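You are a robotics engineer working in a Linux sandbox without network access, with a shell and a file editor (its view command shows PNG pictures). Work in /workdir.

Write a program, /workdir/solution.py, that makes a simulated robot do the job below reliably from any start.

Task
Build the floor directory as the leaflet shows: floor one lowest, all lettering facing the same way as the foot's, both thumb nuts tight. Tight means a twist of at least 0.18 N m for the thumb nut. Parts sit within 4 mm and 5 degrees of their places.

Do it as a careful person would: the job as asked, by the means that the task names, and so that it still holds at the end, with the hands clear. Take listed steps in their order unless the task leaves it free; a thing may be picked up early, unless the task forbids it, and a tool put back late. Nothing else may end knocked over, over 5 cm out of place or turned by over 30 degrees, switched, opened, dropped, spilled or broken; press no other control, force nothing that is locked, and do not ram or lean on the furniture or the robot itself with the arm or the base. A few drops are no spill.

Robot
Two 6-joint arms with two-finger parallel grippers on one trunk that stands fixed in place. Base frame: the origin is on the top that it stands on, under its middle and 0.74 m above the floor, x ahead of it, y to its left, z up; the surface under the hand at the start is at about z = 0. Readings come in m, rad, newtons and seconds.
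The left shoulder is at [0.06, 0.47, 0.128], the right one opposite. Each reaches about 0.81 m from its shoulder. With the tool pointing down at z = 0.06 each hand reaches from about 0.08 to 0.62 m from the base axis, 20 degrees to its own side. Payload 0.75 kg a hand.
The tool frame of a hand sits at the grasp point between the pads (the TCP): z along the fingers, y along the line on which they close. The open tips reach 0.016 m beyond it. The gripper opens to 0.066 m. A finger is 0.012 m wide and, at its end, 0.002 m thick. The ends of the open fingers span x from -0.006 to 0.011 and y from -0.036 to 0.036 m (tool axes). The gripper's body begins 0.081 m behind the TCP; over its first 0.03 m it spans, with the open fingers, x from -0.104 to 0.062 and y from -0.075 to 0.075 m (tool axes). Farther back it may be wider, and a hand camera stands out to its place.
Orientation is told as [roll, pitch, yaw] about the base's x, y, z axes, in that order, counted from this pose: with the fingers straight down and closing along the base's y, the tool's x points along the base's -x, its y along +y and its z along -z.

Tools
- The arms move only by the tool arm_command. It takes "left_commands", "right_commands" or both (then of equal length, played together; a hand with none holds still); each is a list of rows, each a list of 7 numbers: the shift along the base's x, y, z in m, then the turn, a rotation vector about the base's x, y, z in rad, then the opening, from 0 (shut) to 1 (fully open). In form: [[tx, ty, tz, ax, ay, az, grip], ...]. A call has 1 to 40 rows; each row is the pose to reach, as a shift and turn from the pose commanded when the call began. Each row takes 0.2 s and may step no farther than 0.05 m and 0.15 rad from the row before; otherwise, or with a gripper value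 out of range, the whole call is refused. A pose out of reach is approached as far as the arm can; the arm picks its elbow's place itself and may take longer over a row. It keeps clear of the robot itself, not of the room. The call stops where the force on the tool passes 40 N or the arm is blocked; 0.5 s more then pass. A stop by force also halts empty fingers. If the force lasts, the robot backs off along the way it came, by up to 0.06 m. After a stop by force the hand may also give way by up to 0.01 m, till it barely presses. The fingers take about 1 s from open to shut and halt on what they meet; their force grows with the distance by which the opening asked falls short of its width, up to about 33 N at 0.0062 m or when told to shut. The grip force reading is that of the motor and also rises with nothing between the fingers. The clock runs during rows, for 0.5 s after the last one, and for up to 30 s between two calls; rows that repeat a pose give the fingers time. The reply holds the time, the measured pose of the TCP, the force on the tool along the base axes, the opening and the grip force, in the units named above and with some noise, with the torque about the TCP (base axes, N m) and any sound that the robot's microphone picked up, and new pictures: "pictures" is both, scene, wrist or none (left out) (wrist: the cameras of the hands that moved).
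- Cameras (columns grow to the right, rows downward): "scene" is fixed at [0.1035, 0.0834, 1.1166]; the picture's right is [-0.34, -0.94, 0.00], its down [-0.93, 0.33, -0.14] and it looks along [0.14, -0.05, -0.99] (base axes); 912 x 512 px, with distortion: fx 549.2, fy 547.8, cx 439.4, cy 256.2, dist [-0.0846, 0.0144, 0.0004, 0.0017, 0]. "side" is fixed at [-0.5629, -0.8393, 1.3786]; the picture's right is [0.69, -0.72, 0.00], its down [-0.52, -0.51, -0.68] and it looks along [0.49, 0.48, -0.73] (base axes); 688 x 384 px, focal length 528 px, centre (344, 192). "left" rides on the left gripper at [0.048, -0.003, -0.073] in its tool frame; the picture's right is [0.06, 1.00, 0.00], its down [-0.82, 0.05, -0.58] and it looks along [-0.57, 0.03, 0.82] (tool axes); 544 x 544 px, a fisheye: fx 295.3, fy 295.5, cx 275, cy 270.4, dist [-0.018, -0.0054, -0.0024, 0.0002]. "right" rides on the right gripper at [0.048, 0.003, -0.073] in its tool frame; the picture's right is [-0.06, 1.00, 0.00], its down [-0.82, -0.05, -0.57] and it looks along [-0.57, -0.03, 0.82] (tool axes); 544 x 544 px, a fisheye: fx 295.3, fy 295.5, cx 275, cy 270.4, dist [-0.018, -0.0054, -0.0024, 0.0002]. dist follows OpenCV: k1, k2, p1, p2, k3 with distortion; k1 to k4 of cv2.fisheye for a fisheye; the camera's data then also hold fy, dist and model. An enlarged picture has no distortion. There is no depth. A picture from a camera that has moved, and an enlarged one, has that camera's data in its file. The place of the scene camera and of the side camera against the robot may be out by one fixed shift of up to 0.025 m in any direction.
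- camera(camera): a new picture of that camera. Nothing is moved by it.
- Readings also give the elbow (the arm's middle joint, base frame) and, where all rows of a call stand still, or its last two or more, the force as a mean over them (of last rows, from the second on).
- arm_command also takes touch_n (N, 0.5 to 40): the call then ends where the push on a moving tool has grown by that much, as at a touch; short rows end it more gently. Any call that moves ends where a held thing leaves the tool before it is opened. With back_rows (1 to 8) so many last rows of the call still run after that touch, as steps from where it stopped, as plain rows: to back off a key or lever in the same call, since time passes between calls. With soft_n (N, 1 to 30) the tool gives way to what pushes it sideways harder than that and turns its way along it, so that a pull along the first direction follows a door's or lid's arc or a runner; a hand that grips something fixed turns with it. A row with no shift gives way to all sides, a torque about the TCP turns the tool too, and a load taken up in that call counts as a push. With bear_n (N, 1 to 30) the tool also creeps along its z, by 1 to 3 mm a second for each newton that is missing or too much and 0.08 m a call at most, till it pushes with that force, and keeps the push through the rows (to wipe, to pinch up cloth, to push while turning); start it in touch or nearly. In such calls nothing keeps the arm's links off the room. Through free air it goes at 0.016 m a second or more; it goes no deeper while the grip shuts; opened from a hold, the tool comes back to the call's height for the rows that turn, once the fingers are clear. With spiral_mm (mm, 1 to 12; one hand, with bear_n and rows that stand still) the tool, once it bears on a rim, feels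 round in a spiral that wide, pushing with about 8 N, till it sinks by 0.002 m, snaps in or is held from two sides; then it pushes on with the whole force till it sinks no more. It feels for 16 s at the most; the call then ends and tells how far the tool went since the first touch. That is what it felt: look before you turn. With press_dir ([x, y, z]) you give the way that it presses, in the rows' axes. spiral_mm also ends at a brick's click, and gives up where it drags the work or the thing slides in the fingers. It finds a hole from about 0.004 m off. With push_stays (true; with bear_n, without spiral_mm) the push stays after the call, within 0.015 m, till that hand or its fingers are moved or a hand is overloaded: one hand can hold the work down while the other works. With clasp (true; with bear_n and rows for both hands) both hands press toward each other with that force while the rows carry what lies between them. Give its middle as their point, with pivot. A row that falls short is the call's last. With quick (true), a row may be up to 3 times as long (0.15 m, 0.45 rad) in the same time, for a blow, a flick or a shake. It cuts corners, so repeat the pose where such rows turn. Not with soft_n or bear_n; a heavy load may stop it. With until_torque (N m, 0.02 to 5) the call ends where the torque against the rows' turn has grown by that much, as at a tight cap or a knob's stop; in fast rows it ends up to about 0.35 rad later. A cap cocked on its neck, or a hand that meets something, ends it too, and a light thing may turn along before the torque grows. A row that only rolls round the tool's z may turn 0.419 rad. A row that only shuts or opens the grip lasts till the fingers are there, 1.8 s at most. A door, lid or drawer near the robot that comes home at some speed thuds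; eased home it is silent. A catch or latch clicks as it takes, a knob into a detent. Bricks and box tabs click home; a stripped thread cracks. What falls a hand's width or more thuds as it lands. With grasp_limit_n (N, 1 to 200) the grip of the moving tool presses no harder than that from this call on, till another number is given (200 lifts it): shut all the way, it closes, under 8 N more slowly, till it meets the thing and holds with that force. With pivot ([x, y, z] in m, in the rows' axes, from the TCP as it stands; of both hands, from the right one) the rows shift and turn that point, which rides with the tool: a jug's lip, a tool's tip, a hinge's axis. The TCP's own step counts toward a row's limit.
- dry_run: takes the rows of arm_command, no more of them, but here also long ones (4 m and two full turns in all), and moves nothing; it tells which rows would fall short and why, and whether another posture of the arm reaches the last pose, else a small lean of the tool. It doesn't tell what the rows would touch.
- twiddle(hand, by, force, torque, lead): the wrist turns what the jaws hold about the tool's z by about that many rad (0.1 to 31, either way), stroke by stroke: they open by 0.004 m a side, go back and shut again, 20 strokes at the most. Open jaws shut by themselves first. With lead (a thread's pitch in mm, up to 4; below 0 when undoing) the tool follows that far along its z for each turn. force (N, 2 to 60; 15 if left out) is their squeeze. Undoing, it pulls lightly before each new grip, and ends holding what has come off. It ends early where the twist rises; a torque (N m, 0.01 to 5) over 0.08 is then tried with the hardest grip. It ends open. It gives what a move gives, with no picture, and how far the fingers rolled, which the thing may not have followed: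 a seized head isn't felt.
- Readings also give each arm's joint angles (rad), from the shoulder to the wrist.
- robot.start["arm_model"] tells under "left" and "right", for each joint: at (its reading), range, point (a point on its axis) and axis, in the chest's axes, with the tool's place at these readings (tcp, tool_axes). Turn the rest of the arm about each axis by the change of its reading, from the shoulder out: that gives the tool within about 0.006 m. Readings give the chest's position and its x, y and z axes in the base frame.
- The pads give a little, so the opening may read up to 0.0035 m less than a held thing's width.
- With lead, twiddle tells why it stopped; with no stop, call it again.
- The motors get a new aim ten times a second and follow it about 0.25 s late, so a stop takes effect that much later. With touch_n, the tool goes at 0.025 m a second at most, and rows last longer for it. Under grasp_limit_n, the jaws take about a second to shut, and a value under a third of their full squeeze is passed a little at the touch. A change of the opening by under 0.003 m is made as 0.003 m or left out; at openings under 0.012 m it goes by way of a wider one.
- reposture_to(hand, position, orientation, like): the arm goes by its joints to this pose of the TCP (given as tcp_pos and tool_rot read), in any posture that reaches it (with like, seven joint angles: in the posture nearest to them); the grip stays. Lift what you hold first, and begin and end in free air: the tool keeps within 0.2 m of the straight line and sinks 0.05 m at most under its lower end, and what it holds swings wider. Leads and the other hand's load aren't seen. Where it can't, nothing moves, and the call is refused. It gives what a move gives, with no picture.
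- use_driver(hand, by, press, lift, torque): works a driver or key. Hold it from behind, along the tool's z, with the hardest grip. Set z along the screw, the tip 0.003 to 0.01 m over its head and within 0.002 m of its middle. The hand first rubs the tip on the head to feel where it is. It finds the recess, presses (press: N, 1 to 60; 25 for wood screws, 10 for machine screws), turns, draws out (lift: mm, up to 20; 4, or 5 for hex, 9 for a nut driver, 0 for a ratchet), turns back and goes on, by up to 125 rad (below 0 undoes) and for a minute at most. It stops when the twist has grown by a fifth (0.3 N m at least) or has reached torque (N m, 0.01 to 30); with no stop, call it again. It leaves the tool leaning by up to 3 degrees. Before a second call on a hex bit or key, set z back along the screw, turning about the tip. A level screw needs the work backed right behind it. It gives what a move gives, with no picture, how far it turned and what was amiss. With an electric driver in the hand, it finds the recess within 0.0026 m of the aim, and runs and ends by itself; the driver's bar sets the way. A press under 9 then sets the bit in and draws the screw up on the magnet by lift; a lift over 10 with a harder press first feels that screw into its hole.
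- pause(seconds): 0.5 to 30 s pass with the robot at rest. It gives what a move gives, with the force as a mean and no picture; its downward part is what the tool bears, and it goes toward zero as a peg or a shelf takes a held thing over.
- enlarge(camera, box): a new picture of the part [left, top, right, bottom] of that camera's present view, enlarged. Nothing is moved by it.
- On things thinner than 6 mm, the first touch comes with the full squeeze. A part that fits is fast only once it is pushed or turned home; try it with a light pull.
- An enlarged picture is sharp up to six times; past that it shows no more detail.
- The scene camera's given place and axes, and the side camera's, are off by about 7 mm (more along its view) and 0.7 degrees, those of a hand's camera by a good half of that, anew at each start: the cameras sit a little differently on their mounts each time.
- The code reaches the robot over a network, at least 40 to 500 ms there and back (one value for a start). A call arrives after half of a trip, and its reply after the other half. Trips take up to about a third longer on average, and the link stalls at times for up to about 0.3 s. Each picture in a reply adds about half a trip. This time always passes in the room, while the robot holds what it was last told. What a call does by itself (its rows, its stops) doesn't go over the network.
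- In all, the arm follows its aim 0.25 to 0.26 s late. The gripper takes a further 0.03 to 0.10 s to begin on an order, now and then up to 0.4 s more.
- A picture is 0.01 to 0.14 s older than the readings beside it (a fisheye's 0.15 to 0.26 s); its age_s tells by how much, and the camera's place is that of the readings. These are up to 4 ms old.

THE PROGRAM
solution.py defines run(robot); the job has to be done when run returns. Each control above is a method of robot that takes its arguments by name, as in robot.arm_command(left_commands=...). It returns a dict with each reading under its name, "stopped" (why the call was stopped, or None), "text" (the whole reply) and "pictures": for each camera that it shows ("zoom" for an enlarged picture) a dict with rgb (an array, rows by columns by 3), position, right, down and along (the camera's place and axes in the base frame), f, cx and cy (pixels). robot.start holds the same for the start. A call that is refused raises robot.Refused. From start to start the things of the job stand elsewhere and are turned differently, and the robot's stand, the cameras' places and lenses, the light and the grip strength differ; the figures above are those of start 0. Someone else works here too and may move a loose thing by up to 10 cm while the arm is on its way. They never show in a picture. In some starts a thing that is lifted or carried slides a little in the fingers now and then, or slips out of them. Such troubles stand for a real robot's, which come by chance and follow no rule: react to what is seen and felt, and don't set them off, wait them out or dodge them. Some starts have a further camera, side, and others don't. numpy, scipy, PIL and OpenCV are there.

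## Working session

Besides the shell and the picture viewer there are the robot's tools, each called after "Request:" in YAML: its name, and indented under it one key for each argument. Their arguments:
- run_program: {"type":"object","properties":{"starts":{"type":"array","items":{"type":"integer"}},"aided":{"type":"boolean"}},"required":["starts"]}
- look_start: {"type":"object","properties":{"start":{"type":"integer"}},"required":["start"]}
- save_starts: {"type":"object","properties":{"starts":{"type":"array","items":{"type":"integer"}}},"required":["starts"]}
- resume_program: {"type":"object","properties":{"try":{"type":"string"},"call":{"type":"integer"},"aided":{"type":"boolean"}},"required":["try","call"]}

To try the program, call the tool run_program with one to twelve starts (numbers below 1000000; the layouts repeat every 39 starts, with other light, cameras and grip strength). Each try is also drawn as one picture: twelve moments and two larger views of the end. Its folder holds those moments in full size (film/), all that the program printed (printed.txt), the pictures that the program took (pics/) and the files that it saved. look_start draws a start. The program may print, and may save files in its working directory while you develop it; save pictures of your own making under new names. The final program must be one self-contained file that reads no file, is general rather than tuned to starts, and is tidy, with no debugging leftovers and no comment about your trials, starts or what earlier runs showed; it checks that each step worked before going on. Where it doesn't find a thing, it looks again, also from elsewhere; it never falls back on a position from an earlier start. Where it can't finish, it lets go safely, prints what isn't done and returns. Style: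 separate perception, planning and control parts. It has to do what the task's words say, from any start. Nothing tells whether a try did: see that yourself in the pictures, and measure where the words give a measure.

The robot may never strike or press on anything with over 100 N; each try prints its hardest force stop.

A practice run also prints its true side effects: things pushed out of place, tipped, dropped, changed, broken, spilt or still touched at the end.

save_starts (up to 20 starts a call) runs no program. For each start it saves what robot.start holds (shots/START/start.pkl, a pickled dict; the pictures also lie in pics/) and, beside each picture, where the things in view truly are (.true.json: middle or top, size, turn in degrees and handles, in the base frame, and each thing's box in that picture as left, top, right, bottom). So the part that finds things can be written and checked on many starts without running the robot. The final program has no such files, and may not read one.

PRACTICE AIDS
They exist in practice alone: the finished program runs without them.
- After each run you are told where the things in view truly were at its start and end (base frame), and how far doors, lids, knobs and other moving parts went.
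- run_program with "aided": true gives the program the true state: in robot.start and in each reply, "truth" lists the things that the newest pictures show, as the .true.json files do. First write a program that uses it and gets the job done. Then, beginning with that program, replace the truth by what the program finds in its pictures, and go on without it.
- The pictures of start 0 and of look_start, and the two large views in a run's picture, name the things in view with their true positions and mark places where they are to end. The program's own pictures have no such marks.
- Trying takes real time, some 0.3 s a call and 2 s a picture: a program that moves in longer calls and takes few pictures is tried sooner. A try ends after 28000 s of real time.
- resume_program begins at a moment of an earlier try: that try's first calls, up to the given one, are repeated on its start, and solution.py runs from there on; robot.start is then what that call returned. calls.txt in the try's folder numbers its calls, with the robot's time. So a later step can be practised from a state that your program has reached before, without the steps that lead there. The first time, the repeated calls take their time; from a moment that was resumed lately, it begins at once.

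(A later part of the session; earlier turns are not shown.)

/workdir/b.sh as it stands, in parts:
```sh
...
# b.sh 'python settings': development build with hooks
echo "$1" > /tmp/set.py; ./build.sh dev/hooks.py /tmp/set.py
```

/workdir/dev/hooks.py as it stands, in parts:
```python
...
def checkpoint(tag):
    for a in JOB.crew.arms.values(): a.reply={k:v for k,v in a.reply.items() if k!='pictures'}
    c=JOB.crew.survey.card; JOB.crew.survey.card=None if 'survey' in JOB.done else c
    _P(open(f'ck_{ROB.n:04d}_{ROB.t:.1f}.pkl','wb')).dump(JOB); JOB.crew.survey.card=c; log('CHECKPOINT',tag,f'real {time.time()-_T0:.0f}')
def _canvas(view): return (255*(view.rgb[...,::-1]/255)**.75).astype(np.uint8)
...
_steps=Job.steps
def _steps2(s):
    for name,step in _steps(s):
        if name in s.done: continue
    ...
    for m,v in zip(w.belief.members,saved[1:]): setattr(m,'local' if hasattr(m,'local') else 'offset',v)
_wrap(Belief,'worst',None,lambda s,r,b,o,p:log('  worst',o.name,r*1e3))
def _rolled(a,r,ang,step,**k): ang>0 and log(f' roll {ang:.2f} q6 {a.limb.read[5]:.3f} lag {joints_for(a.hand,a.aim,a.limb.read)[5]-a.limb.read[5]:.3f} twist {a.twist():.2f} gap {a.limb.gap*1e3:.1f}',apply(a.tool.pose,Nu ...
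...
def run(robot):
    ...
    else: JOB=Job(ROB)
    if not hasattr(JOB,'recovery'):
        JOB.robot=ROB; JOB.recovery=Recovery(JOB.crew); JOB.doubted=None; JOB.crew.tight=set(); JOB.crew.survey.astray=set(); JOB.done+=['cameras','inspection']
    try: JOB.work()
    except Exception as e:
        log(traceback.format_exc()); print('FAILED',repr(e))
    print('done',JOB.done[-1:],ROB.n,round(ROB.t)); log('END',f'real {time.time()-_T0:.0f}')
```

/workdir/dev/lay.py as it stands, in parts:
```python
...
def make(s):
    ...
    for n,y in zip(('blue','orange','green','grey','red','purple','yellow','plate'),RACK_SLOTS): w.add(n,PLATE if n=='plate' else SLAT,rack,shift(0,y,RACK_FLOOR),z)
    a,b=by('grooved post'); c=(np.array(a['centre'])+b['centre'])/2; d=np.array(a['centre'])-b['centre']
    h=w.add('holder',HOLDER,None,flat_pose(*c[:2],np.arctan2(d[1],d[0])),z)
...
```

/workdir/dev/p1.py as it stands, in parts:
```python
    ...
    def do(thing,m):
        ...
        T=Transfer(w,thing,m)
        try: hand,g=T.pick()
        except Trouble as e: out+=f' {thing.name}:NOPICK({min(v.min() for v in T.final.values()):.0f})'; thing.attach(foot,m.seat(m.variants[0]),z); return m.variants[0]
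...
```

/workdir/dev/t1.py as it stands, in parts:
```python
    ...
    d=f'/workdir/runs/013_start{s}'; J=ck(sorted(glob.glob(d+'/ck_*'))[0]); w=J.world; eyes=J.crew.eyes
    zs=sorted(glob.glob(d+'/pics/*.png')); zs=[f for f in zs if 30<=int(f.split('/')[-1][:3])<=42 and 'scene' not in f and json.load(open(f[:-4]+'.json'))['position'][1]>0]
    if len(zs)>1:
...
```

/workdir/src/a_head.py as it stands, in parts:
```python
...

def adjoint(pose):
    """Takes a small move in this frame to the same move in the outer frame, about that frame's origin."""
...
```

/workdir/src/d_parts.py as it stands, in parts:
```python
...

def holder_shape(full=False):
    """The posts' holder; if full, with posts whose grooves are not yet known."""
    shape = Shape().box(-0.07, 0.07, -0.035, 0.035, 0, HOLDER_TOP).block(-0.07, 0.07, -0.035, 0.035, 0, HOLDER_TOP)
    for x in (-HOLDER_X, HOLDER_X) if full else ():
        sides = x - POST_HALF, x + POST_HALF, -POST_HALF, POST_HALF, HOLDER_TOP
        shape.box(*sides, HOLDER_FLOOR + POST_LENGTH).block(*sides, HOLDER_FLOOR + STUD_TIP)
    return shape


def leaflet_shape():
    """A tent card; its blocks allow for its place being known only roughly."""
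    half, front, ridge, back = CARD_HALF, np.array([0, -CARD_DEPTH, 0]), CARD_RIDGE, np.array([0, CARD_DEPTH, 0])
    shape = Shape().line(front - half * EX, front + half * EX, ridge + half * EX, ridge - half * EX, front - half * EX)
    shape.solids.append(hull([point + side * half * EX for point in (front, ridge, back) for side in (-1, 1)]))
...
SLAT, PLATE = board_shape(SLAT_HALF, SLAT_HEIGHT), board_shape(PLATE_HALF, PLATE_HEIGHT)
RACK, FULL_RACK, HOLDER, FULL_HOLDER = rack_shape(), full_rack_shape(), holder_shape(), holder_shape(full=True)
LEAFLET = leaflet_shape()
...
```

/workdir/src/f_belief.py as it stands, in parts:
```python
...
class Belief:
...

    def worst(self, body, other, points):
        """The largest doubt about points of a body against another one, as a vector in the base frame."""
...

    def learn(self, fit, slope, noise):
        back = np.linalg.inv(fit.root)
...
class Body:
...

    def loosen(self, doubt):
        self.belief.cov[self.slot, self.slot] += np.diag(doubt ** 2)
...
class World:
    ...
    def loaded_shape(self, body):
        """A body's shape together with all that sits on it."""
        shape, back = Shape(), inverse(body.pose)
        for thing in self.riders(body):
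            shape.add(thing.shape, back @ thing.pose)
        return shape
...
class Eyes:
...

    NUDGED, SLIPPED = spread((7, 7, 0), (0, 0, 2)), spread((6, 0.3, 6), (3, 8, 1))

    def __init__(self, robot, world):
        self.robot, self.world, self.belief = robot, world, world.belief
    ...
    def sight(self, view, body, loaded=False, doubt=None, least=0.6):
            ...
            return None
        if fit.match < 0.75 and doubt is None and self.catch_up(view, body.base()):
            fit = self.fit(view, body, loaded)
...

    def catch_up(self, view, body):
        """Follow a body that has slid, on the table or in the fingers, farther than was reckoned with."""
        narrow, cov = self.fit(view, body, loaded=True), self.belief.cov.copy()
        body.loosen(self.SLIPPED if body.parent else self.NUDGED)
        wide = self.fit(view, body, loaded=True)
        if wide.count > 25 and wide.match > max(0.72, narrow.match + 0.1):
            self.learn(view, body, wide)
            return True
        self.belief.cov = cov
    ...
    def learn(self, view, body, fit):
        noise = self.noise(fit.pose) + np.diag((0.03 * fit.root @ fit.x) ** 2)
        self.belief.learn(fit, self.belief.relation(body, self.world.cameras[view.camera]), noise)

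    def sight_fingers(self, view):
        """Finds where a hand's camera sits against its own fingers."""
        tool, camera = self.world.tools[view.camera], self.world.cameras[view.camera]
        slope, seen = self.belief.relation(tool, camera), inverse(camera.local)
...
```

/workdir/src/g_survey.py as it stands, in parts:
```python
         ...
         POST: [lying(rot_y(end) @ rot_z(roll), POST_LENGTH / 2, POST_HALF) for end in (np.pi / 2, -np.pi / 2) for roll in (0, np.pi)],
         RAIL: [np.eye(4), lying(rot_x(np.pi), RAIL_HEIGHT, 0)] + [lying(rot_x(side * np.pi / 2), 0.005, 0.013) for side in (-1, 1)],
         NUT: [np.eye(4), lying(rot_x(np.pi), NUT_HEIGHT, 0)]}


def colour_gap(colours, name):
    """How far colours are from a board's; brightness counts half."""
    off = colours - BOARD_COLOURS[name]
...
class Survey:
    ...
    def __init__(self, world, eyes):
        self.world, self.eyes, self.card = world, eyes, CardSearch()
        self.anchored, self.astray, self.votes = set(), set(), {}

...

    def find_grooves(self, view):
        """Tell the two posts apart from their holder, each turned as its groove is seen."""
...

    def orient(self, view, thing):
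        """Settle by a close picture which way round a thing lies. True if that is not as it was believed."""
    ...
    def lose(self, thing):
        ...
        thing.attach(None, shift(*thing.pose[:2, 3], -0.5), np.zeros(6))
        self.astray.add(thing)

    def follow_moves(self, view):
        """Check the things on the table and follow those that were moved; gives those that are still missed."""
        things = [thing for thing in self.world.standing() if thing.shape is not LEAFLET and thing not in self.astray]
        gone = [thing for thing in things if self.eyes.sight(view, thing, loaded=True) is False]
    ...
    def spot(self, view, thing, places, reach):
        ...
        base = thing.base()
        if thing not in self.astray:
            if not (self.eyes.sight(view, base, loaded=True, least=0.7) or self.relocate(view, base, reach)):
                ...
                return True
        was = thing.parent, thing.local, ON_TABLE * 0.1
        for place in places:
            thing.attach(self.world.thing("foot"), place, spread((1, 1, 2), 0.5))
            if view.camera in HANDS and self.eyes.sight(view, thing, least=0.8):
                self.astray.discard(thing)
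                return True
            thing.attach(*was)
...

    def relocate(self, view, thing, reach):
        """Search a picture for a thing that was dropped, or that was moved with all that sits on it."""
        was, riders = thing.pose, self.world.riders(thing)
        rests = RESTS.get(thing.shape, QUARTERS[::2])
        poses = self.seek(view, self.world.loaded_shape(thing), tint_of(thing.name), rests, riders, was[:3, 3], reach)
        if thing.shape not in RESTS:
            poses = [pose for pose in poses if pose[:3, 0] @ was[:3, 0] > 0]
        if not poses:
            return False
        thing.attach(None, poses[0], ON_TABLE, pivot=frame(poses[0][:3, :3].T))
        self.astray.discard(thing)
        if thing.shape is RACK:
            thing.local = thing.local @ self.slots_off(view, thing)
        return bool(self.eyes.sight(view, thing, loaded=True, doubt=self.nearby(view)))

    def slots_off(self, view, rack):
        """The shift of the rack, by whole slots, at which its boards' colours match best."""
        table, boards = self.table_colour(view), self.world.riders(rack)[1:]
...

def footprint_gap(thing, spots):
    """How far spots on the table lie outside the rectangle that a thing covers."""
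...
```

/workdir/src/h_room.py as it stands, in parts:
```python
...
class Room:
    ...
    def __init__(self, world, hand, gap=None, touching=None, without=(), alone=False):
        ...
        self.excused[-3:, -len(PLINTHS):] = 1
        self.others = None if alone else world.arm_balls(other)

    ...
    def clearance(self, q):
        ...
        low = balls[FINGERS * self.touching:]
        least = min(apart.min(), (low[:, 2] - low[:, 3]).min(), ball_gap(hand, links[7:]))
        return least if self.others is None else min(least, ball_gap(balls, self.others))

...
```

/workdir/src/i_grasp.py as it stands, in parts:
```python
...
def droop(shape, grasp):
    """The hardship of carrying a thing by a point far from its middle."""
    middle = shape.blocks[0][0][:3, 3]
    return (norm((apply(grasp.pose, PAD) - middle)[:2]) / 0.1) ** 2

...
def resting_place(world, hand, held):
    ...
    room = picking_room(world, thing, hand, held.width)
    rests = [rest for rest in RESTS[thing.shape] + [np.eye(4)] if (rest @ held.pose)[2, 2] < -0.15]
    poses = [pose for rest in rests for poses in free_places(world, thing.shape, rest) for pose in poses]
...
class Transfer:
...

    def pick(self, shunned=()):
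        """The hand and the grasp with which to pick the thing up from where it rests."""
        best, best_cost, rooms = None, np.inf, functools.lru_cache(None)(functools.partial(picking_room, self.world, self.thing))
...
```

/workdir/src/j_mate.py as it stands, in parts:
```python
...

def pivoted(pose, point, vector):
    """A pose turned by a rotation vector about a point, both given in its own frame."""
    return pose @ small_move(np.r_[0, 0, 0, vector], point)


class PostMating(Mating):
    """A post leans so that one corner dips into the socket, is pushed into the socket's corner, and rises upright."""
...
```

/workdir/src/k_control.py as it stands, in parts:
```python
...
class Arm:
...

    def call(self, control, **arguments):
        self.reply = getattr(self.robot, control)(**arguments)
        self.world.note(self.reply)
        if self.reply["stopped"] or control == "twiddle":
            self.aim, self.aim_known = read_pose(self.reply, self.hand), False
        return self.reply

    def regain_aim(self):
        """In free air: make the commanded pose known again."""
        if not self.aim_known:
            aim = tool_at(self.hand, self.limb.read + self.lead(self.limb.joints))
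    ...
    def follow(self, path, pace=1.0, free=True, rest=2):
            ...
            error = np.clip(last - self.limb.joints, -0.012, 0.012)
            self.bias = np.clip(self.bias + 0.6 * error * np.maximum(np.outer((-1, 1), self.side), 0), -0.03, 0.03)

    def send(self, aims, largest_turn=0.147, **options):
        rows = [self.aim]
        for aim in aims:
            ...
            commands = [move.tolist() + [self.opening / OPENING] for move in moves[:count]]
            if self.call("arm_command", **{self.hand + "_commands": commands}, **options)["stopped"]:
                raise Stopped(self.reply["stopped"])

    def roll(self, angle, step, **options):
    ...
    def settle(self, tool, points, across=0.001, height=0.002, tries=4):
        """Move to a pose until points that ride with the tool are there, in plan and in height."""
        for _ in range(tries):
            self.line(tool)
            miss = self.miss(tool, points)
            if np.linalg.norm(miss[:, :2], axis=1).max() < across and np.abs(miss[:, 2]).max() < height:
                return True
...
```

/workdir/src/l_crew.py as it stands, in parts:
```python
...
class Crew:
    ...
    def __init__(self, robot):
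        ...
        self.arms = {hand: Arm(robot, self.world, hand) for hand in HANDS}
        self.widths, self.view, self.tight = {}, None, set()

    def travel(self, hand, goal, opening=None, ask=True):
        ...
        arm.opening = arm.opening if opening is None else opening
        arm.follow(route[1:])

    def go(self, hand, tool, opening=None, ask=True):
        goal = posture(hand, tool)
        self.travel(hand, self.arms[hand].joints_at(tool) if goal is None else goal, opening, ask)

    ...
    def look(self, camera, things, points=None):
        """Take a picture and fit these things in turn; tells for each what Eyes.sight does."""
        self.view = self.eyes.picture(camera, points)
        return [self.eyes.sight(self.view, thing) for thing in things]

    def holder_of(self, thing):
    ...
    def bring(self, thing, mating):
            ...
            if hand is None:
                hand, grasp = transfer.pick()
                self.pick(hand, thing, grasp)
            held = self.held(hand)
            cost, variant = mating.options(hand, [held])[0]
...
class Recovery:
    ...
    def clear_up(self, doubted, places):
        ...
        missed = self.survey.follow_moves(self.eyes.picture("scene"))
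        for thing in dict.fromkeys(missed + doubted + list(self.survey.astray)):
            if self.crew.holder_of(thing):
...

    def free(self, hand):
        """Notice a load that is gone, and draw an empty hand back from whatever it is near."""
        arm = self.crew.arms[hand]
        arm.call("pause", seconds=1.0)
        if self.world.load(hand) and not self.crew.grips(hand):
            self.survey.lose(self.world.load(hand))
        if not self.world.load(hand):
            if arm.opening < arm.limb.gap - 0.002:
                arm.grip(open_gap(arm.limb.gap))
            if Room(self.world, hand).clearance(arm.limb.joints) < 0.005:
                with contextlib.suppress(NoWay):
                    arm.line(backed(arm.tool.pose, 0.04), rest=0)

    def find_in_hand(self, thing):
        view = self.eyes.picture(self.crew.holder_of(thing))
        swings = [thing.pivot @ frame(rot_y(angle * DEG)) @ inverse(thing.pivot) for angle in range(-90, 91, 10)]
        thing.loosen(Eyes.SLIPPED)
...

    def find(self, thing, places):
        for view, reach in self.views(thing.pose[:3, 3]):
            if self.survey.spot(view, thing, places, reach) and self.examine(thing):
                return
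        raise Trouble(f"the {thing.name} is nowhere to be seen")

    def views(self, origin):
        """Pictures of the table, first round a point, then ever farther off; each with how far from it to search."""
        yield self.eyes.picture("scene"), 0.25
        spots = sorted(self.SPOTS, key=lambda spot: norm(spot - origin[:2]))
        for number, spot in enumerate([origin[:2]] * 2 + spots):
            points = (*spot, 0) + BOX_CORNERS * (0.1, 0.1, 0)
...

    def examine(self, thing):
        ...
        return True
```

```bash
cd /workdir && cp -r src src_bak_022 && cat dev/ed.py && PYTHONPATH=dev python3 - <<'E'
from ed import *
# ---- control: rows that fall short
cut('k','    def call(self, control','    def regain_aim','''    def call(self, control, **arguments):
        """Gives why the robot ended the call early, if it did; the commanded pose is then no longer known."""
        self.reply = getattr(self.robot, control)(**arguments)
        self.world.note(self.reply)
        stop = self.reply["stopped"] or ("a row fell short" if "out of reach" in self.reply["text"] else None)
        if stop:
            self.aim, self.aim_known = read_pose(self.reply, self.hand), False
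        return stop

''')
sub('k','''            if self.call("arm_command", **{self.hand + "_commands": commands}, **options)["stopped"]:
                raise Stopped(self.reply["stopped"])
''','''            stop = self.call("arm_command", **{self.hand + "_commands": commands}, **options)
            if stop:
                raise Stopped(stop)
''')
sub('k','''-0.03, 0.03)

''','''-0.03, 0.03)
            self.aim_known &= norm(self.miss(tool_at(self.hand, last), TIP)) < 0.008

''')
sub('k','''        for _ in range(tries):
            self.line(tool)
''','''        for _ in range(tries):
            self.regain_aim()
            self.line(tool)
''')
sub('l','''        arm.follow(route[1:])
''','''        arm.follow(route[1:])
        if not arm.aim_known:
            arm.regain_aim()
            arm.follow(route[-1:])
''')
# ---- the robot's own guard round each shoulder
sub('h','''for side in (-1, 1)]

''','''for side in (-1, 1)]
# The robot refuses poses in which these balls of a hand (tool's frame) meet those of its arm's root (from the shoulder).
GUARDED_HAND = MM * np.array([(0, 33, -7, 135), (0, -33, -7, 135), (-11, 0, -112, 199)])
GUARDED_ROOT = MM * np.array([(13, 0, -99, 0), (0, 0, 0, -63)])

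''')
sub('h','''        self.others = None if alone''','''        self.root = moved_balls(shift(*SHOULDER[hand]), GUARDED_ROOT)
        self.others = None if alone''')
sub('h','''ball_gap(hand, links[7:]))
''','''ball_gap(hand, links[7:]),
                    ball_gap(moved_balls(tool, GUARDED_HAND), self.root))
''')
E
cat src/b_arm.py | head -30; cat dev/sc.py | head -20
```

```text
def sub(f,a,b,n=1):
    f=f if '/' in f else __import__('glob').glob(f'/workdir/src/{f}_*.py')[0]
    s=open(f).read(); assert s.count(a)>=1,(f,a); open(f,'w').write(s.replace(a,b) if n==0 else s.replace(a,b,n))
def cut(f,a,b,new):
    """replace from the start of a up to (not including) b"""
    f=f if '/' in f else __import__('glob').glob(f'/workdir/src/{f}_*.py')[0]
    s=open(f).read(); i=s.index(a); j=len(s) if b is None else s.index(b,i+1); open(f,'w').write(s[:i]+new+s[j:])
SHOULDER = {"left": np.array([0.06, 0.47, 0.1279]), "right": np.array([0.06, -0.47, 0.1279])}
JOINT_SIGN = {"left": np.array([-1, 1, 1, -1, 1, -1]), "right": np.ones(6)}
JOINT_LOW = np.array([-3.054, -1.815, 0.035, -3.054, -1.832, -3.054])
JOINT_HIGH = np.array([3.054, 1.221, 3.106, 3.054, 2.199, 3.054])
UPPER_ARM, FOREARM, HAND_LENGTH = np.array([0.06, 0.0, 0.3]), 0.3, 0.1997


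def arm_chain(hand, q):
    """The tool's pose at these six joint angles, a point on each joint's axis, and the axes."""
    swing = rot_z(q[0])
    elbow = SHOULDER[hand] + swing @ rot_y(q[1]) @ UPPER_ARM
    forearm = swing @ rot_y(q[1] + q[2]) @ rot_z(q[3])
    wrist = elbow + FOREARM * forearm[:, 2]
    tool = forearm @ rot_y(q[4]) @ rot_z(q[5])
    points = np.array([SHOULDER[hand], SHOULDER[hand], elbow, wrist, wrist, wrist])
    axes = np.array([EZ, swing[:, 1], swing[:, 1], forearm[:, 2], forearm[:, 1], tool[:, 2]])
    return frame(tool, wrist + HAND_LENGTH * tool[:, 2]), points, axes


def tool_at(hand, q):
    return arm_chain(hand, q)[0]


def jacobian(hand, q):
    tool, points, axes = arm_chain(hand, q)
    return np.hstack([np.cross(axes, tool[:3, 3] - points), axes]).T


def joints_for(hand, tool, near=None):
    """Joint angles, elbow up, for a pose of the tool; None beyond the arm's length."""
from fv import *
import re
D=pickle.load(open('runs/026_start100/data.pkl','rb'))
ok=[];bad=[]
for qs,t in D:
    n=int(re.search(r'row (\d+)',t)[1]) if '(' in t else 99
    for k,q in enumerate(qs,1):
        if k<n and k>3: ok.append(q)
        if k==n: bad.append(q)
def feats(q):
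    tool,points,_=arm_chain('left',q); links=link_balls(points); hand=moved_balls(tool,hand_balls(0.02)); b=np.vstack([hand,links[:6]])
    def box(p,h): o=np.maximum(np.abs(apply(inverse(p),b[:,:3]))-h,0); return np.linalg.norm(o,axis=1)-b[:,3]
    d={'mast':box(*FIXTURES[0]),'plinth':box(*PLINTHS[1]),'table':b[:,2]-b[:,3]}
    for k in range(7,11): d[f'up{k}']=np.linalg.norm(hand[:,:3]-links[k,:3],axis=1)-hand[:,3]-links[k,3]
    return d
if __name__=='__main__':
    print(len(ok),len(bad))
    for q in bad[::3]:
        d=feats(q); print(q.round(2),' '.join(f'{k}:{v.min()*1e3:4.0f}({v.argmin():2d})' for k,v in d.items()))
```

```bash
cd /workdir && PYTHONPATH=dev python3 - <<'E'
from ed import *
sub('h','''        self.root = moved_balls(shift(*SHOULDER[hand]), GUARDED_ROOT)
''','''        self.root, self.offset = moved_balls(shift(*SHOULDER[hand]), GUARDED_ROOT), world.limbs[hand].offset
''')
sub('h','''        least = min(apart.min(), (low[:, 2] - low[:, 3]).min(), ball_gap(hand, links[7:]),
                    ball_gap(moved_balls(tool, GUARDED_HAND), self.root))
''','''        guarded = moved_balls(tool_at(self.hand, q - self.offset), GUARDED_HAND)
        least = min(apart.min(), (low[:, 2] - low[:, 3]).min(), ball_gap(hand, links[7:]), ball_gap(guarded, self.root))
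''')

# ---- belief: single point doubt, state, slack, edge-on boards
cut('f','    def worst(self','    def learn(self, fit','''    def worst(self, body, other, point):
        """The largest doubt about a point of a body against another body, as a vector in the base frame."""
        slope = adjoint(shift(*-np.asarray(point)))[:3] @ self.relation(body, other)
        values, vectors = np.linalg.eigh(slope @ self.cov @ slope.T)
        return body.pose[:3, :3] @ vectors[:, -1] * np.sqrt(values[-1])

''')
sub('f','''    def loosen(self, doubt):''','''    def attachment(self):
        """What attach needs to put the body back as it is now."""
        return self.parent, self.local, np.sqrt(self.belief.cov.diagonal()[self.slot]), self.pivot

    def loosen(self, doubt):''')
sub('f','''        """A body's shape together with all that sits on it."""
        shape, back = Shape(), inverse(body.pose)
        for thing in self.riders(body):
''','''        """A body's shape together with all that sits firmly on it; the posts lean loosely in their holder."""
        shape, back = Shape(), inverse(body.pose)
        for thing in [body] if body.shape is HOLDER else self.riders(body):
''')
sub('f','''    NUDGED, SLIPPED = spread((7, 7, 0), (0, 0, 2)), spread((6, 0.3, 6), (3, 8, 1))
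''','''    NUDGED, SLIPPED = spread((7, 7, 0), (0, 0, 2)), spread((6, 0.3, 6), (3, 8, 1))
    SLACK = {None: SLIPPED, HOLDER: spread(0, (3.5, 3.5, 0)), RACK: spread((10, 0, 0), (3, 0, 0))}
''')
sub('f','''doubt is None and self.catch_up(view, body.base()):''','''doubt is None and any(self.catch_up(view, b) for b in dict.fromkeys((body.base(), body))):''')
cut('f','    def catch_up(self','        wide = ','''    def catch_up(self, view, body):
        """Follow a body that has shifted, on the table, on its support or in the fingers, farther than was reckoned with."""
        slack = self.SLACK.get(body.parent.shape) if body.parent else self.NUDGED
        if slack is None:
            return False
        narrow, cov = self.fit(view, body, loaded=True), self.belief.cov.copy()
        body.loosen(slack)
''')
sub('f','''        noise = self.noise(fit.pose) + np.diag((0.03 * fit.root @ fit.x) ** 2)
''','''        noise = self.noise(fit.pose) + np.diag((0.03 * fit.root @ fit.x) ** 2)
        if body.shape in (SLAT, PLATE) and abs(unit(inverse(fit.pose)[:3, 3])[1]) < 0.15:
            # Seen edge-on, the lower edges of a board are easily mistaken.
            about_top = adjoint(shift(z=2 * body.shape.blocks[0][1][2])) * spread((3, 0, 5), (4, 4, 0))
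            noise += about_top @ about_top.T
''')

# ---- holder with leaning posts
cut('d','def holder_shape','def leaflet_shape','''def holder_shape(full=False):
    """The posts' holder; if full, with posts of which it is not yet known how they lean."""
    shape = Shape().box(-0.07, 0.07, -0.035, 0.035, 0, HOLDER_TOP).block(-0.07, 0.07, -0.035, 0.035, 0, HOLDER_TOP)
    for x in (-HOLDER_X, HOLDER_X) if full else ():
        sides = x - POST_HALF, x + POST_HALF, -POST_HALF, POST_HALF
        shape.rectangle(*sides, HOLDER_TOP).solid(*sides, HOLDER_TOP, HOLDER_FLOOR + POST_LENGTH)
        shape.block(x - 0.025, x + 0.025, -0.025, 0.025, HOLDER_TOP, HOLDER_FLOOR + STUD_TIP)
        for corner in itertools.product(sides[:2], sides[2:]):
            shape.line((*corner, HOLDER_TOP), (*corner, HOLDER_TOP + 0.04))
    return shape


''')
cut('g','    def find_grooves','    def orient','''    def find_posts(self, view):
        """Find how each post leans in the holder, and which way its groove faces; False if one isn't seen."""
        holder, socket = self.world.thing("holder"), shift(z=(HOLDER_TOP - HOLDER_FLOOR) / 2)
        holder.shape, posts = HOLDER, []
        for name, x in (("first post", -HOLDER_X), ("second post", HOLDER_X)):
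            posts.append(self.world.thing(name) or self.world.add(name, POST, None, np.eye(4), np.zeros(6)))
            posts[-1].attach(holder, shift(x, 0, HOLDER_FLOOR), spread((0.7, 0.7, 0.3), (0.9, 0.9, 2)), socket)
        leans = [small_move(spread(0, (x, y, 0)), socket[:3, 3]) for x in (0, -4, 4) for y in (0, -4, 4)]
        for post in posts:
            post.reframe(self.eyes.likeliest(view, post, [lean @ quarter for lean in leans for quarter in QUARTERS]))
        return all(self.eyes.sight(view, post, least=0.7) for post in posts)

''')
E
cat > dev/s5.py <<'E'
from ck import *
import re
for d in sys.argv[1:]:
    job=ck(sorted(glob.glob(d+'/ck_*'))[0]); w=job.world; S=job.crew.survey; S.card=CardSearch()
    log=open(d+'/log.txt').read()
    P=sorted(glob.glob(d+'/pics/*.png')); P=[p for p in P if int(os.path.basename(p)[:3])>21]
    out=os.path.basename(d); fit0=Eyes.fit; seen=[]
    def fit(s,v,b,*a,**k):
        f=fit0(s,v,b,*a,**k)
        if b.name in('holder','first post','second post') and 'guess' not in k: seen.append(f'{v.camera[0]}{b.name[0]}{f.count}:{f.match:.2f}')
        return f
    Eyes.fit=fit; zooms=[]
    for p in P:
        cam=os.path.basename(p)[4:-4]
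        if cam=='zoom': zooms.append(p); continue
        if zooms: break
        if not S.missing() and cam!='scene' and 0: continue
        S.study(pic(w,p,cam))
    print(out,S.missing(),w.thing('holder') and w.thing('holder').pose[:2,3],' '.join(seen)); seen.clear()
    # the close look at the holder
    n=int(re.search(r'(\d+) +[\d.]+ +fit (\w+) +holder',log[log.index('STEP inspection'):])[1]); cam=re.search(r'fit (\w+) +holder',log[log.index('STEP inspection'):])[1]
    o=cv2.imread(f'{d}/o_{n:04d}.jpg'); near=[p for p in P if int(os.path.basename(p)[:3])<70]
    p=min(near,key=lambda p:np.abs(cv2.resize(cv2.imread(p),(32,32)).astype(float)/255-(cv2.resize(o,(32,32))/255.)**(1/.75)).mean())
    v=pic(w,p,cam); t=time.time(); job.crew.eyes.sight(v,w.thing('holder'),loaded=True); r=S.find_posts(v)
    print('   ',r,' '.join(seen),[ (np.round(np.degrees(np.arcsin(w.thing(k).local[:2,2])),1).tolist(),round(np.degrees(yaw_of(w.thing(k).pose)))) for k in('first post','second post')],[x['yaw'] for x in L[int(d.split('start')[1])%39] if x['name']=='grooved post'],f'{time.time()-t:.1f}s')
    Eyes.fit=fit0
E
cd /workdir && PYTHONPATH=dev python3 dev/s5.py runs/022_start111 runs/022_start100 runs/022_start105
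```

```text
Traceback (most recent call last):
  File "/workdir/dev/s5.py", line 1, in <module>
    from ck import *
  File "/workdir/dev/ck.py", line 2, in <module>
    from fv import *
  File "/workdir/dev/fv.py", line 3, in <module>
    from mont import mont
  File "/workdir/mont.py", line 1, in <module>
    import sys, numpy as np, cv2
ModuleNotFoundError: No module named 'cv2'
```

```bash
cd /workdir && echo $PYTHONPATH; python3 dev/s5.py runs/022_start111 runs/022_start100 runs/022_start105
```

```text
022_start111 [] [ 0.2316 -0.424 ] rh110:0.92 sh61:0.74 sh61:0.74 sh61:0.72 lh0:0.00 lh47:0.91 rh92:0.98 rh66:0.83 sh63:0.68 sh63:0.68 sh63:0.70
    True rh54:0.85 rf379:0.92 rs238:0.91 [([-0.1, 0.3], -174), ([5.6, 0.3], -83)] [-172.0, -82.0] 5.2s
022_start100 [] [ 0.2925 -0.3558] rh65:0.88 rh100:0.94 sh20:0.70 sh20:0.70 sh20:0.80
    True rh196:0.92 rf289:0.91 rs175:0.87 [([-0.2, -0.2], 151), ([-0.0, -0.2], -119)] [151.0, -119.0] 5.4s
022_start105 [] [ 0.2649 -0.3442] rh102:0.94 sh6:1.00
    True rh165:0.93 rf316:0.96 rs203:0.98 [([0.0, 0.2], 168), ([0.2, 0.2], -102)] [168.0, -102.0] 5.8s
```

```bash
cd /workdir && cat > /tmp/e.py <<'E'
import sys; sys.path.insert(0,'dev')
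from ed import *
cut('j','def pivoted','class PostMating','')
sub('a','def adjoint(pose)','''def pivoted(pose, point, vector):
    """A pose turned by a rotation vector about a point, both given in its own frame."""
    return pose @ small_move(np.r_[0, 0, 0, vector], point)


def adjoint(pose)''')
sub('g','''leans = [small_move(spread(0, (x, y, 0)), socket[:3, 3]) for x in (0, -4, 4) for y in (0, -4, 4)]''',
 '''leans = [pivoted(np.eye(4), socket[:3, 3], (x * DEG, y * DEG, 0)) for x in (0, -4, 4) for y in (0, -4, 4)]''')
sub('n','''            view = crew.eyes.picture(hand or "scene", points)
            if not crew.eyes.sight(view, thing, loaded=True):
                raise Lost(thing)
            if name == "holder":
                crew.survey.find_grooves(view)
            else:
                for part in world.riders(thing):
                    crew.survey.orient(view, part)
''','''            view = crew.eyes.picture(hand or "scene", corners_of(thing))
            if not crew.eyes.sight(view, thing, loaded=True):
                raise Lost(thing)
            if name != "holder":
                for part in world.riders(thing):
                    crew.survey.orient(view, part)
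            elif not crew.survey.find_posts(crew.eyes.picture(view.camera, points)):
                raise Lost(thing)
''')
sub('n','''            points = corners_of(thing)
            points = (points[points[:, 2] > 0.1] if name == "holder" else points) + 0.001 * EZ
''','''            tops = apply(thing.pose, (0, 0, HOLDER_FLOOR + STUD_TIP) + BOX_CORNERS * (0.055, 0.018, 0))
            points = (tops if name == "holder" else corners_of(thing)) + 0.001 * EZ
''')

# ---- lost things and dismissed sightings
sub('g','self.anchored, self.astray, self.votes = set(), set(), {}','self.anchored, self.votes, self.dismissed = set(), {}, []')
sub('g','''        self.astray.add(thing)

''','''
    def astray(self):
        return [thing for thing in self.world.standing() if thing.pose[2, 3] < -0.1]

''')
sub('g','thing not in self.astray]','thing not in self.astray()]')
sub('g','if thing not in self.astray:','if thing not in self.astray():')
sub('g','''        was = thing.parent, thing.local, ON_TABLE * 0.1
''','''        was = thing.attachment()
''')
sub('g','''                self.astray.discard(thing)
''','')
sub('g','''        self.astray.discard(thing)
''','')
cut('g','    def relocate(self','    def slots_off','''    def relocate(self, view, thing, reach):
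        """Search a picture for a thing that was dropped, or that was moved with all that sits on it."""
        pose, was, riders = thing.pose, thing.attachment(), self.world.riders(thing)
        rests = RESTS.get(thing.shape, QUARTERS[::2])
        for found in self.seek(view, self.world.loaded_shape(thing), tint_of(thing.name), rests, riders, pose[:3, 3], reach):
            turned_round = thing.shape not in RESTS and found[:3, 0] @ pose[:3, 0] < 0
            if turned_round or any(norm(apply(found, middle_of(thing.shape)) - spot) < 0.02 for spot in self.dismissed):
                continue
            thing.attach(None, found, ON_TABLE, pivot=frame(found[:3, :3].T))
            if thing.shape is RACK:
                thing.local = thing.local @ self.slots_off(view, thing)
            if self.eyes.sight(view, thing, loaded=True, doubt=self.nearby(view)):
                return True
            thing.attach(*was)
        return False

''')
sub('g','def footprint_gap','''def middle_of(shape):
    return shape.blocks[0][0][:3, 3]


def footprint_gap''')
sub('i','''    middle = shape.blocks[0][0][:3, 3]
    return (norm((apply(grasp.pose, PAD) - middle)[:2]) / 0.1) ** 2''','''    return (norm((apply(grasp.pose, PAD) - middle_of(shape))[:2]) / 0.1) ** 2''')
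sub('l','list(self.survey.astray)','self.survey.astray()')
cut('l','    def find(self, thing, places)','    def views','''    def find(self, thing, places):
        was = thing.attachment()
        try:
            for view, reach in self.views(thing.pose[:3, 3]):
                if self.survey.spot(view, thing, places, reach):
                    if self.examine(thing):
                        return
                    self.survey.dismissed.append(apply(thing.pose, middle_of(thing.shape)))
                    thing.attach(*was)
        finally:
            self.survey.dismissed = []
        raise Trouble(f"the {thing.name} is nowhere to be seen")

''')
cut('l','    def examine(self',None,'''    def examine(self, thing):
        """A close look at a thing that was found again; False if it isn't there after all."""
        points, fallen = corners_of(thing), thing.shape in RESTS and not thing.parent
        wish = looking(thing.pose[:3, 2] - 0.8 * EZ) if fallen and thing.shape is POST else dipping(60)
        for hand in self.empty_hands(points.mean(0)):
            if self.crew.watch(hand, points + 0.001 * EZ, 0.24, wish):
                view = self.eyes.picture(hand, points)
                if fallen and self.eyes.sight(view, thing, least=0.5):
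                    self.survey.orient(view, thing)
                return self.eyes.sight(view, thing, loaded=True, least=0.6 if tint_of(thing.name) else 0.75) is not False
        return not fallen


''')
cut('l','    def free(self, hand)','    def find_in_hand','''    def free(self, hand):
        """Notice a load that is gone; lift a load, or draw an empty hand back, from whatever it is near."""
        arm = self.crew.arms[hand]
        arm.call("pause", seconds=1.0)
        if self.world.load(hand) and not self.crew.grips(hand):
            self.survey.lose(self.world.load(hand))
        if not self.world.load(hand) and arm.opening < arm.limb.gap - 0.002:
            arm.grip(open_gap(arm.limb.gap))
        room = Room(self.world, hand, alone=True)
        with contextlib.suppress(NoWay, Stopped):
            for _ in range(12 if self.world.load(hand) else 2):
                if room.clearance(arm.limb.joints) < 0.005:
                    away = raised(arm.tool.pose, 0.02) if self.world.load(hand) else backed(arm.tool.pose, 0.02)
                    arm.line(away, pace=0.25, free=False)

''')

# ---- grasps that failed are shunned
sub('l','self.widths, self.view, self.tight = {}, None, set()','self.widths, self.view, self.tight, self.shunned = {}, None, set(), []')
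sub('l','''                hand, grasp = transfer.pick()
                self.pick(hand, thing, grasp)
''','''                hand, grasp = transfer.pick(self.shunned)
                self.shunned.append((hand, grasp))
                self.pick(hand, thing, grasp)
                self.shunned = []
''')
sub('i','def pick(self, shunned=()):\n        """The hand and the grasp with which to pick the thing up from where it rests."""',
 'def pick(self, shunned):\n        """The hand and the grasp with which to pick the thing up from where it rests; those that failed count less."""')

# ---- measuring
cut('m','    def measure(self)','    def hover','''    def measure(self):
        """Both cameras find the load and what it is aimed at."""
        box = np.vstack([apply(self.foot.pose, spots(self.sights, 0.03)), self.thing.pose[:3, 3]])
        found = np.array([self.crew.look(camera, self.targets() + [self.thing], points)
                          for camera, points in ((self.watcher, box), (self.hand, None))], bool)
        if not found[:, :-1].any():
            raise Lost(self.foot)
        if not found[:, -1].any():
            raise Lost(self.thing)

    def pin_down(self, points, limit):
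        """Measure, and once more from the side if that leaves a point of the load in doubt along one line."""
        self.measure()
        doubt = max((self.world.belief.worst(self.thing, self.target_near(point), point) for point in points), key=norm)
        if norm(doubt) > limit and self.watcher in HANDS:
            front = self.world.limbs[self.watcher].joints
            self.post_watcher(lambda ray: 0.3 * self.wish(ray) + 10 * (ray @ unit(doubt)) ** 2)
            self.measure()
            if self.watcher in HANDS:
                self.crew.travel(self.watcher, front, ask=False)

    def target_near(self, point):
        return min(self.targets(), key=lambda target: norm((target.pose[:3, 3] - apply(self.thing.pose, point))[:2]))

''')
sub('m','''        self.press(stage(roll, -0.002, 0.0045))
''','''        if self.press(stage(roll, -0.002, 0.0045)) > 0.0045:
            return False
''')
sub('dev/hooks.py',"lambda s,r,b,o,p:log('  worst',o.name,r*1e3)","lambda s,r,b,o,p:log('  worst',o.name,r*1e3)")
E
python3 /tmp/e.py; grep -n "astray\|find_grooves" src/* dev/hooks.py; grep -n "TEXT" dev/hooks.py; grep -h TEXT runs/02[3-7]*/log.txt | cut -c13-140 | sed 's/[0-9.-]\+/N/g' | sort | uniq -c | sort -rn | head
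```

```text
src/g_survey.py:148:    def astray(self):
src/g_survey.py:153:        things = [thing for thing in self.world.standing() if thing.shape is not LEAFLET and thing not in self.astray()]
src/g_survey.py:160:        if thing not in self.astray():
src/l_crew.py:167:        for thing in dict.fromkeys(missed + doubted + self.survey.astray()):
dev/hooks.py:121:        JOB.robot=ROB; JOB.recovery=Recovery(JOB.crew); JOB.doubted=None; JOB.crew.tight=set(); JOB.crew.survey.astray=set(); JOB.done+=['cameras','inspection']
18:                if n in('arm_command','pause','reposture_to') and (VERBOSE or not l.startswith(('time_s','left_','right_','chest'))): log('TEXT',l[:250])
     33 TEXT right joints allow a turn about the tool's z of: [N, N]
     11 TEXT left joints allow a turn about the tool's z of: [N, N]
      3 TEXT left hand out of reach, approached as far as the arm can: row N (row N: the arm would meet the robot's body; short by N
```

```bash
cd /workdir && cat > /tmp/e.py <<'E'
import sys; sys.path.insert(0,'dev')
from ed import *
sub('d','RACK, FULL_RACK, HOLDER, FULL_HOLDER =','BOARDS = (SLAT, PLATE)\nRACK, FULL_RACK, HOLDER, FULL_HOLDER =')
sub('f','if body.shape in (SLAT, PLATE) and','if body.shape in BOARDS and')
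sub('l','self.widths, self.view, self.tight, self.shunned = {}, None, set(), []','self.widths, self.views, self.seats, self.tight, self.shunned = {}, {}, {}, set(), []')
sub('l','''        self.view = self.eyes.picture(camera, points)
        return [self.eyes.sight(self.view, thing) for thing in things]
''','''        self.views[camera] = self.eyes.picture(camera, points)
        return [self.eyes.sight(self.views[camera], thing) for thing in things]

    def misplaced(self, part):
        """Whether a part on the foot lies farther from its seat than the task allows."""
        middle = middle_of(part.shape)
        return norm(apply(part.local, middle) - apply(self.seats[part], middle)) > 0.004 or lean_of(part.local) > 5 * DEG
''')
sub('m','orient(self.crew.view, self.thing)','orient(self.crew.views[self.watcher], self.thing)')
sub('m','''        self.sights, self.distance, self.wish = self.outlook()
''','''        self.sights, self.distance, self.wish = self.outlook()
        crew.seats[self.thing] = self.seat
''')
sub('m','self.post_watcher(self.wish)','self.post_watcher()',0)
cut('m','    def post_watcher(self','    def target_near','''    def watch(self, wish):
        return self.crew.watch(self.watcher, apply(self.foot.pose, self.sights), self.distance, wish, self.postures())

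    def post_watcher(self):
        if not self.watch(self.wish):
            self.crew.park(self.watcher, ask=False)
            self.watcher = "scene"

    def measure(self):
        """Both cameras find the load and what it is aimed at. The hand sees a board edge-on, so there it comes second."""
        box = np.vstack([apply(self.foot.pose, spots(self.sights, 0.03)), self.thing.pose[:3, 3]])
        looks = [(self.hand, None), (self.watcher, box)][::-1 if self.thing.shape in BOARDS else 1]
        found = np.array([self.crew.look(camera, self.targets() + [self.thing], points) for camera, points in looks], bool)
        if not found[:, :-1].any():
            raise Lost(self.foot)
        if not found[:, -1].any():
            raise Lost(self.thing)

    def pin_down(self, points, limit):
        """Measure, and once more from the side if that leaves a point of the load in doubt along one line."""
        self.measure()
        doubt = max((self.world.belief.worst(self.thing, self.target_near(point), point) for point in points), key=norm)
        if norm(doubt) > limit and self.watcher in HANDS:
            front = self.world.limbs[self.watcher].joints
            if self.watch(lambda ray: 0.3 * self.wish(ray) + 10 * (ray @ unit(doubt)) ** 2):
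                self.measure()
                self.crew.travel(self.watcher, front, ask=False)

''')
cut('i','    rests = [rest for rest in RESTS','    poses = [pose','''    block, half = thing.shape.blocks[0]
    faces = [rot_x(k * np.pi / 2) for k in range(4)] + [rot_y(k * np.pi / 2) for k in (-1, 1)]
    rests = [frame(face, np.abs(face[2]) @ half * EZ) @ inverse(block) for face in faces if (face @ held.pose[:3, 2])[2] < -0.5]
''')
sub('l','''    def find_in_hand(self''','''    def put_away(self, hand):
        """Set a hand's load down on the table, and park the hand."""
        self.free(hand)
        if self.world.load(hand):
            place = resting_place(self.world, hand, self.crew.held(hand))
            if place is None:
                raise NoWay(f"no room to set the {self.world.load(hand).name} down")
            self.crew.set_down(hand, self.world.load(hand), place)
        self.crew.park(hand)

    def find_in_hand(self''')
sub('n','''    def fit(self, name):
        thing = self.world.thing(name)
        if not thing.rides_on(self.world.thing("foot")) or thing.shape is NUT and thing not in self.crew.tight:
            mating, fitter = self.mating(thing)
            fitter(self.crew, mating).work()
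''','''    def fit(self, name):
        thing, crew = self.world.thing(name), self.crew
        if (thing.parent is not self.world.thing("foot") or thing.shape is NUT and thing not in crew.tight
                or thing.shape is PLATE and crew.misplaced(thing)):
            mating, fitter = self.mating(thing)
            fitter(crew, mating).work()
''')
cut('n','    def last_look',None,'''    def last_look(self):
        """Check the whole directory from both sides. The plate stands loose, and is set again if it has tipped."""
        crew, foot = self.crew, self.world.thing("foot")
        self.fit("plate")
        self.recovery.park()
        parts, looks = self.world.riders(foot)[1:], []
        points = np.vstack([corners_of(part) for part in parts]) + 0.001 * EZ
        for hand, side in zip(HANDS, (1, -1)):
            if crew.watch(hand, points, 0.33, looking(foot.pose[:3, 1] - (0, side, 0.4))):
                looks.append(crew.look(hand, [foot] + parts)[1:])
                crew.park(hand)
        amiss = [part.name for part, *found in zip(parts, *looks) if crew.misplaced(part) or False in found and True not in found]
        if amiss:
            raise Trouble("not seen in place: " + ", ".join(amiss))

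    def give_up(self):
        """Leave the hands empty and clear of the work."""
        for hand in HANDS * 2:
            with contextlib.suppress(*self.troubles):
                self.recovery.put_away(hand)


def run(robot):
    job = Job(robot)
    try:
        job.work()
        print("The floor directory is built, and both thumb nuts are tight.")
    except Exception as error:
        print(f"Stopped: {error}. Not done: " + ", ".join(name for name, _ in job.steps() if name not in job.done))
        job.give_up()
''')
sub('n','''        self.robot, self.crew = robot, Crew(robot)
''','''        self.crew, self.troubles = Crew(robot), (Trouble, robot.Refused, np.linalg.LinAlgError)
''')
sub('n','except (Trouble, self.robot.Refused) as error:','except self.troubles as error:')
cut('dev/hooks.py',"    if not hasattr(JOB,'recovery')","    try: JOB.work()","""    c=JOB.crew; c.survey.__dict__.pop('astray',None); JOB.troubles=(Trouble,ROB.Refused,np.linalg.LinAlgError)
    for o,k,v in ((c,'views',{}),(c,'shunned',[]),(c.survey,'dismissed',[]),(c,'seats',{t:t.local for t in JOB.world.things})): o.__dict__.setdefault(k,v)
""")
sub('dev/hooks.py',"""print('FAILED',repr(e))
""","""print('FAILED',repr(e))
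        if not isinstance(e,RuntimeError): JOB.give_up()
""")
sub('dev/hooks.py',"""(VERBOSE or not l.startswith(('time_s','left_','right_','chest')))""","""(VERBOSE or not l.startswith(('time_s','left_','right_','chest')) and 'joints allow' not in l)""")
sub('dev/hooks.py',"""    c=JOB.crew.survey.card; JOB""","""    JOB.crew.views={k:v for k,v in JOB.crew.views.items() if 0}; tr=JOB.__dict__.pop('troubles')
    c=JOB.crew.survey.card; JOB""")
sub('dev/hooks.py',"""JOB.crew.survey.card=c; log(""","""JOB.crew.survey.card=c; JOB.troubles=tr; log(""")
sub('dev/hooks.py',"def _steps2(s):\n    for name,step in _steps(s):","def _steps2(s):\n    for name,step in _steps(s):")
sub('dev/p1.py','T.pick()','T.pick([])',0)
E
python3 /tmp/e.py; ./b.sh '' && (python3 dev/p1.py $(seq 0 2 38) > /tmp/p0.txt 2>&1 & python3 dev/p1.py $(seq 1 2 37) > /tmp/p1.txt 2>&1; wait); cat /tmp/p0.txt /tmp/p1.txt | sort -n | sed 's/\[[^]]*\]//g; s/  */ /g' | cut -c1-200
```

```text
0 foot fir:r=1 sec:r=1 red:l=2 blu:l=1 rai:l=0 fir:r=2 sec:r>l=0 pla:l=0 16
1 foot fir:r=0 sec:r=1 red:l=10 blu:l=1 rai:r=0 fir:r=0 sec:r>l=0 pla:l=0 15
2 foot fir:r=0 sec:r=0 red:l>5@=2 blu:l>4@=1 rai:r=0 fir:r=0 sec:l=7 pla:l=0 9
3 foot fir:r=0 sec:r=0 red:l>5@=2 blu:l>3@=2 rai:r=0 fir:r=0 sec:r>l=7 pla:l=0 11
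4 foot fir:r=0 sec:r=1 red:l=2 blu:l=1 rai:r=1 fir:r=2 sec:l=0 pla:l=0 10
5 foot fir:r=0 sec:r=1 red:l>5@=2 blu:l=1 rai:r=0 fir:r=6 sec:r>l=0 pla:l=0 13
6 foot fir:r=0 sec:r=0 red:r>2@=inf blu:l=8 rai:r=0 fir:r=0 sec:l>l=7 pla:l=0 14
7 foot fir:r=0 sec:r=0 red:l>5@=2 blu:l>3@=2 rai:r=0 fir:r=0 sec:r>l=7 pla:l=0 11
8 foot fir:r=0 sec:r=0 red:l>5@=2 blu:l>4@=1 rai:r=0 fir:r=0 sec:l=7 pla:l=0 8
9 foot fir:r=0 sec:r=0 red:l>5@=3 blu:l=4 rai:r=0 fir:l=7 sec:r=0 pla:l=0 11
10 foot fir:r=0 sec:r=1 red:l>5@=2 blu:l=1 rai:r=0 fir:r=0 sec:r>l=0 pla:l=0 13
11 foot fir:r=0 sec:r=1 red:l=2 blu:l=0 rai:r=1 fir:l=0 sec:r=5 pla:l=0 7
12 foot fir:r=0 sec:r=0 red:l=2 blu:l=1 rai:r=1 fir:r=0 sec:r>l=0 pla:l=0 14
13 foot fir:r=0 sec:r=1 red:l=2 blu:l=4 rai:r=1 fir:l>l=0 sec:r=2 pla:l=0 9
14 foot fir:r=0 sec:r=1 red:l=2 blu:l=1 rai:r=1 fir:l>l=0 sec:r=2 pla:l=0 12
15 foot fir:r=0 sec:r=0 red:NOPICK(2) blu:l>4@=1 rai:r=0 fir:r=0 sec:r>l=7 pla:l=1 9
16 foot fir:r=0 sec:r=0 red:l>5@=2 blu:l>4@=4 rai:r=0 fir:l>r=0 sec:r>l=7 pla:l=0 11
17 foot fir:r=0 sec:r=0 red:l>5@=2 blu:l>4@=1 rai:r=0 fir:r=0 sec:l>l=7 pla:l=0 12
18 foot fir:r=0 sec:r=0 red:l>5@=2 blu:l=8 rai:r=0 fir:r=0 sec:r>l=7 pla:l=0 8
19 foot fir:r=0 sec:r=0 red:l>5@=2 blu:l>4@=5 rai:r=0 fir:r=0 sec:l=7 pla:l=0 7
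20 foot fir:r=0 sec:r=0 red:l>5@=2 blu:l>4@=1 rai:r=0 fir:r=0 sec:r>l=7 pla:l=0 9
21 foot fir:r=0 sec:l=0 red:l=2 blu:l>2@=inf rai:r=1 fir:r=2 sec:r>l=0 pla:l=0 12
22 foot fir:r=0 sec:r=0 red:l>3@=inf blu:l>4@=3 rai:r=0 fir:r=0 sec:r>l=7 pla:l=0 9
23 foot fir:r=0 sec:r=1 red:l=2 blu:l=4 rai:r=1 fir:r=2 sec:l=0 pla:l=0 10
24 foot fir:r=0 sec:r=1 red:l=10 blu:l=1 rai:r=0 fir:r=0 sec:l=0 pla:l=0 9
25 foot fir:r=0 sec:r=0 red:l>5@=2 blu:l>3@=2 rai:r=0 fir:r=0 sec:r>l=7 pla:l=0 9
26 foot fir:r=0 sec:r=1 red:l=10 blu:l=1 rai:r=0 fir:r=0 sec:r>l=0 pla:l=0 12
27 foot fir:r=0 sec:r=0 red:l>5@=2 blu:l>3@=2 rai:r=0 fir:r=0 sec:l=14 pla:l=0 8
28 foot fir:r=0 sec:r=0 red:l>5@=2 blu:l>4@=3 rai:r=0 fir:r=0 sec:r>l=7 pla:l=0 8
29 foot fir:r=0 sec:r=1 red:l>5@=2 blu:l=1 rai:r=0 fir:r=2 sec:r>l=0 pla:l=0 12
30 foot fir:r=0 sec:r=0 red:l>3@=inf blu:r=2 rai:r=0 fir:r>r=0 sec:r=15 pla:l=1 12
31 foot fir:r=0 sec:r=0 red:l>5@=2 blu:l>4@=1 rai:r=0 fir:l>r=0 sec:r>l=7 pla:l=0 11
32 foot fir:r=0 sec:r=1 red:l=2 blu:l=1 rai:r=1 fir:r=2 sec:r>l=0 pla:l=0 12
33 foot fir:r=0 sec:r=0 red:l>3@=inf blu:l>4@=2 rai:r=0 fir:l>r=0 sec:r=7 pla:l=1 8
34 foot fir:r=0 sec:r=0 red:NOPICK(3) blu:l=4 rai:r=0 fir:l=1 sec:r=0 pla:l=0 11
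35 foot fir:r=0 sec:r=0 red:NOPICK(2) blu:r=2 rai:r=0 fir:r=0 sec:r=15 pla:l=1 7
36 foot fir:r=0 sec:r=0 red:l>5@=2 blu:l>4@=1 rai:r=0 fir:l=7 sec:r=0 pla:l=0 10
37 foot fir:r=0 sec:r=0 red:l>5@=2 blu:l>4@=4 rai:r=0 fir:r=0 sec:r=7 pla:l=1 9
38 foot fir:r=0 sec:r=0 red:l>5@=2 blu:r>2@=inf rai:r=0 fir:r=0 sec:r>l=7 pla:l=0 10
```

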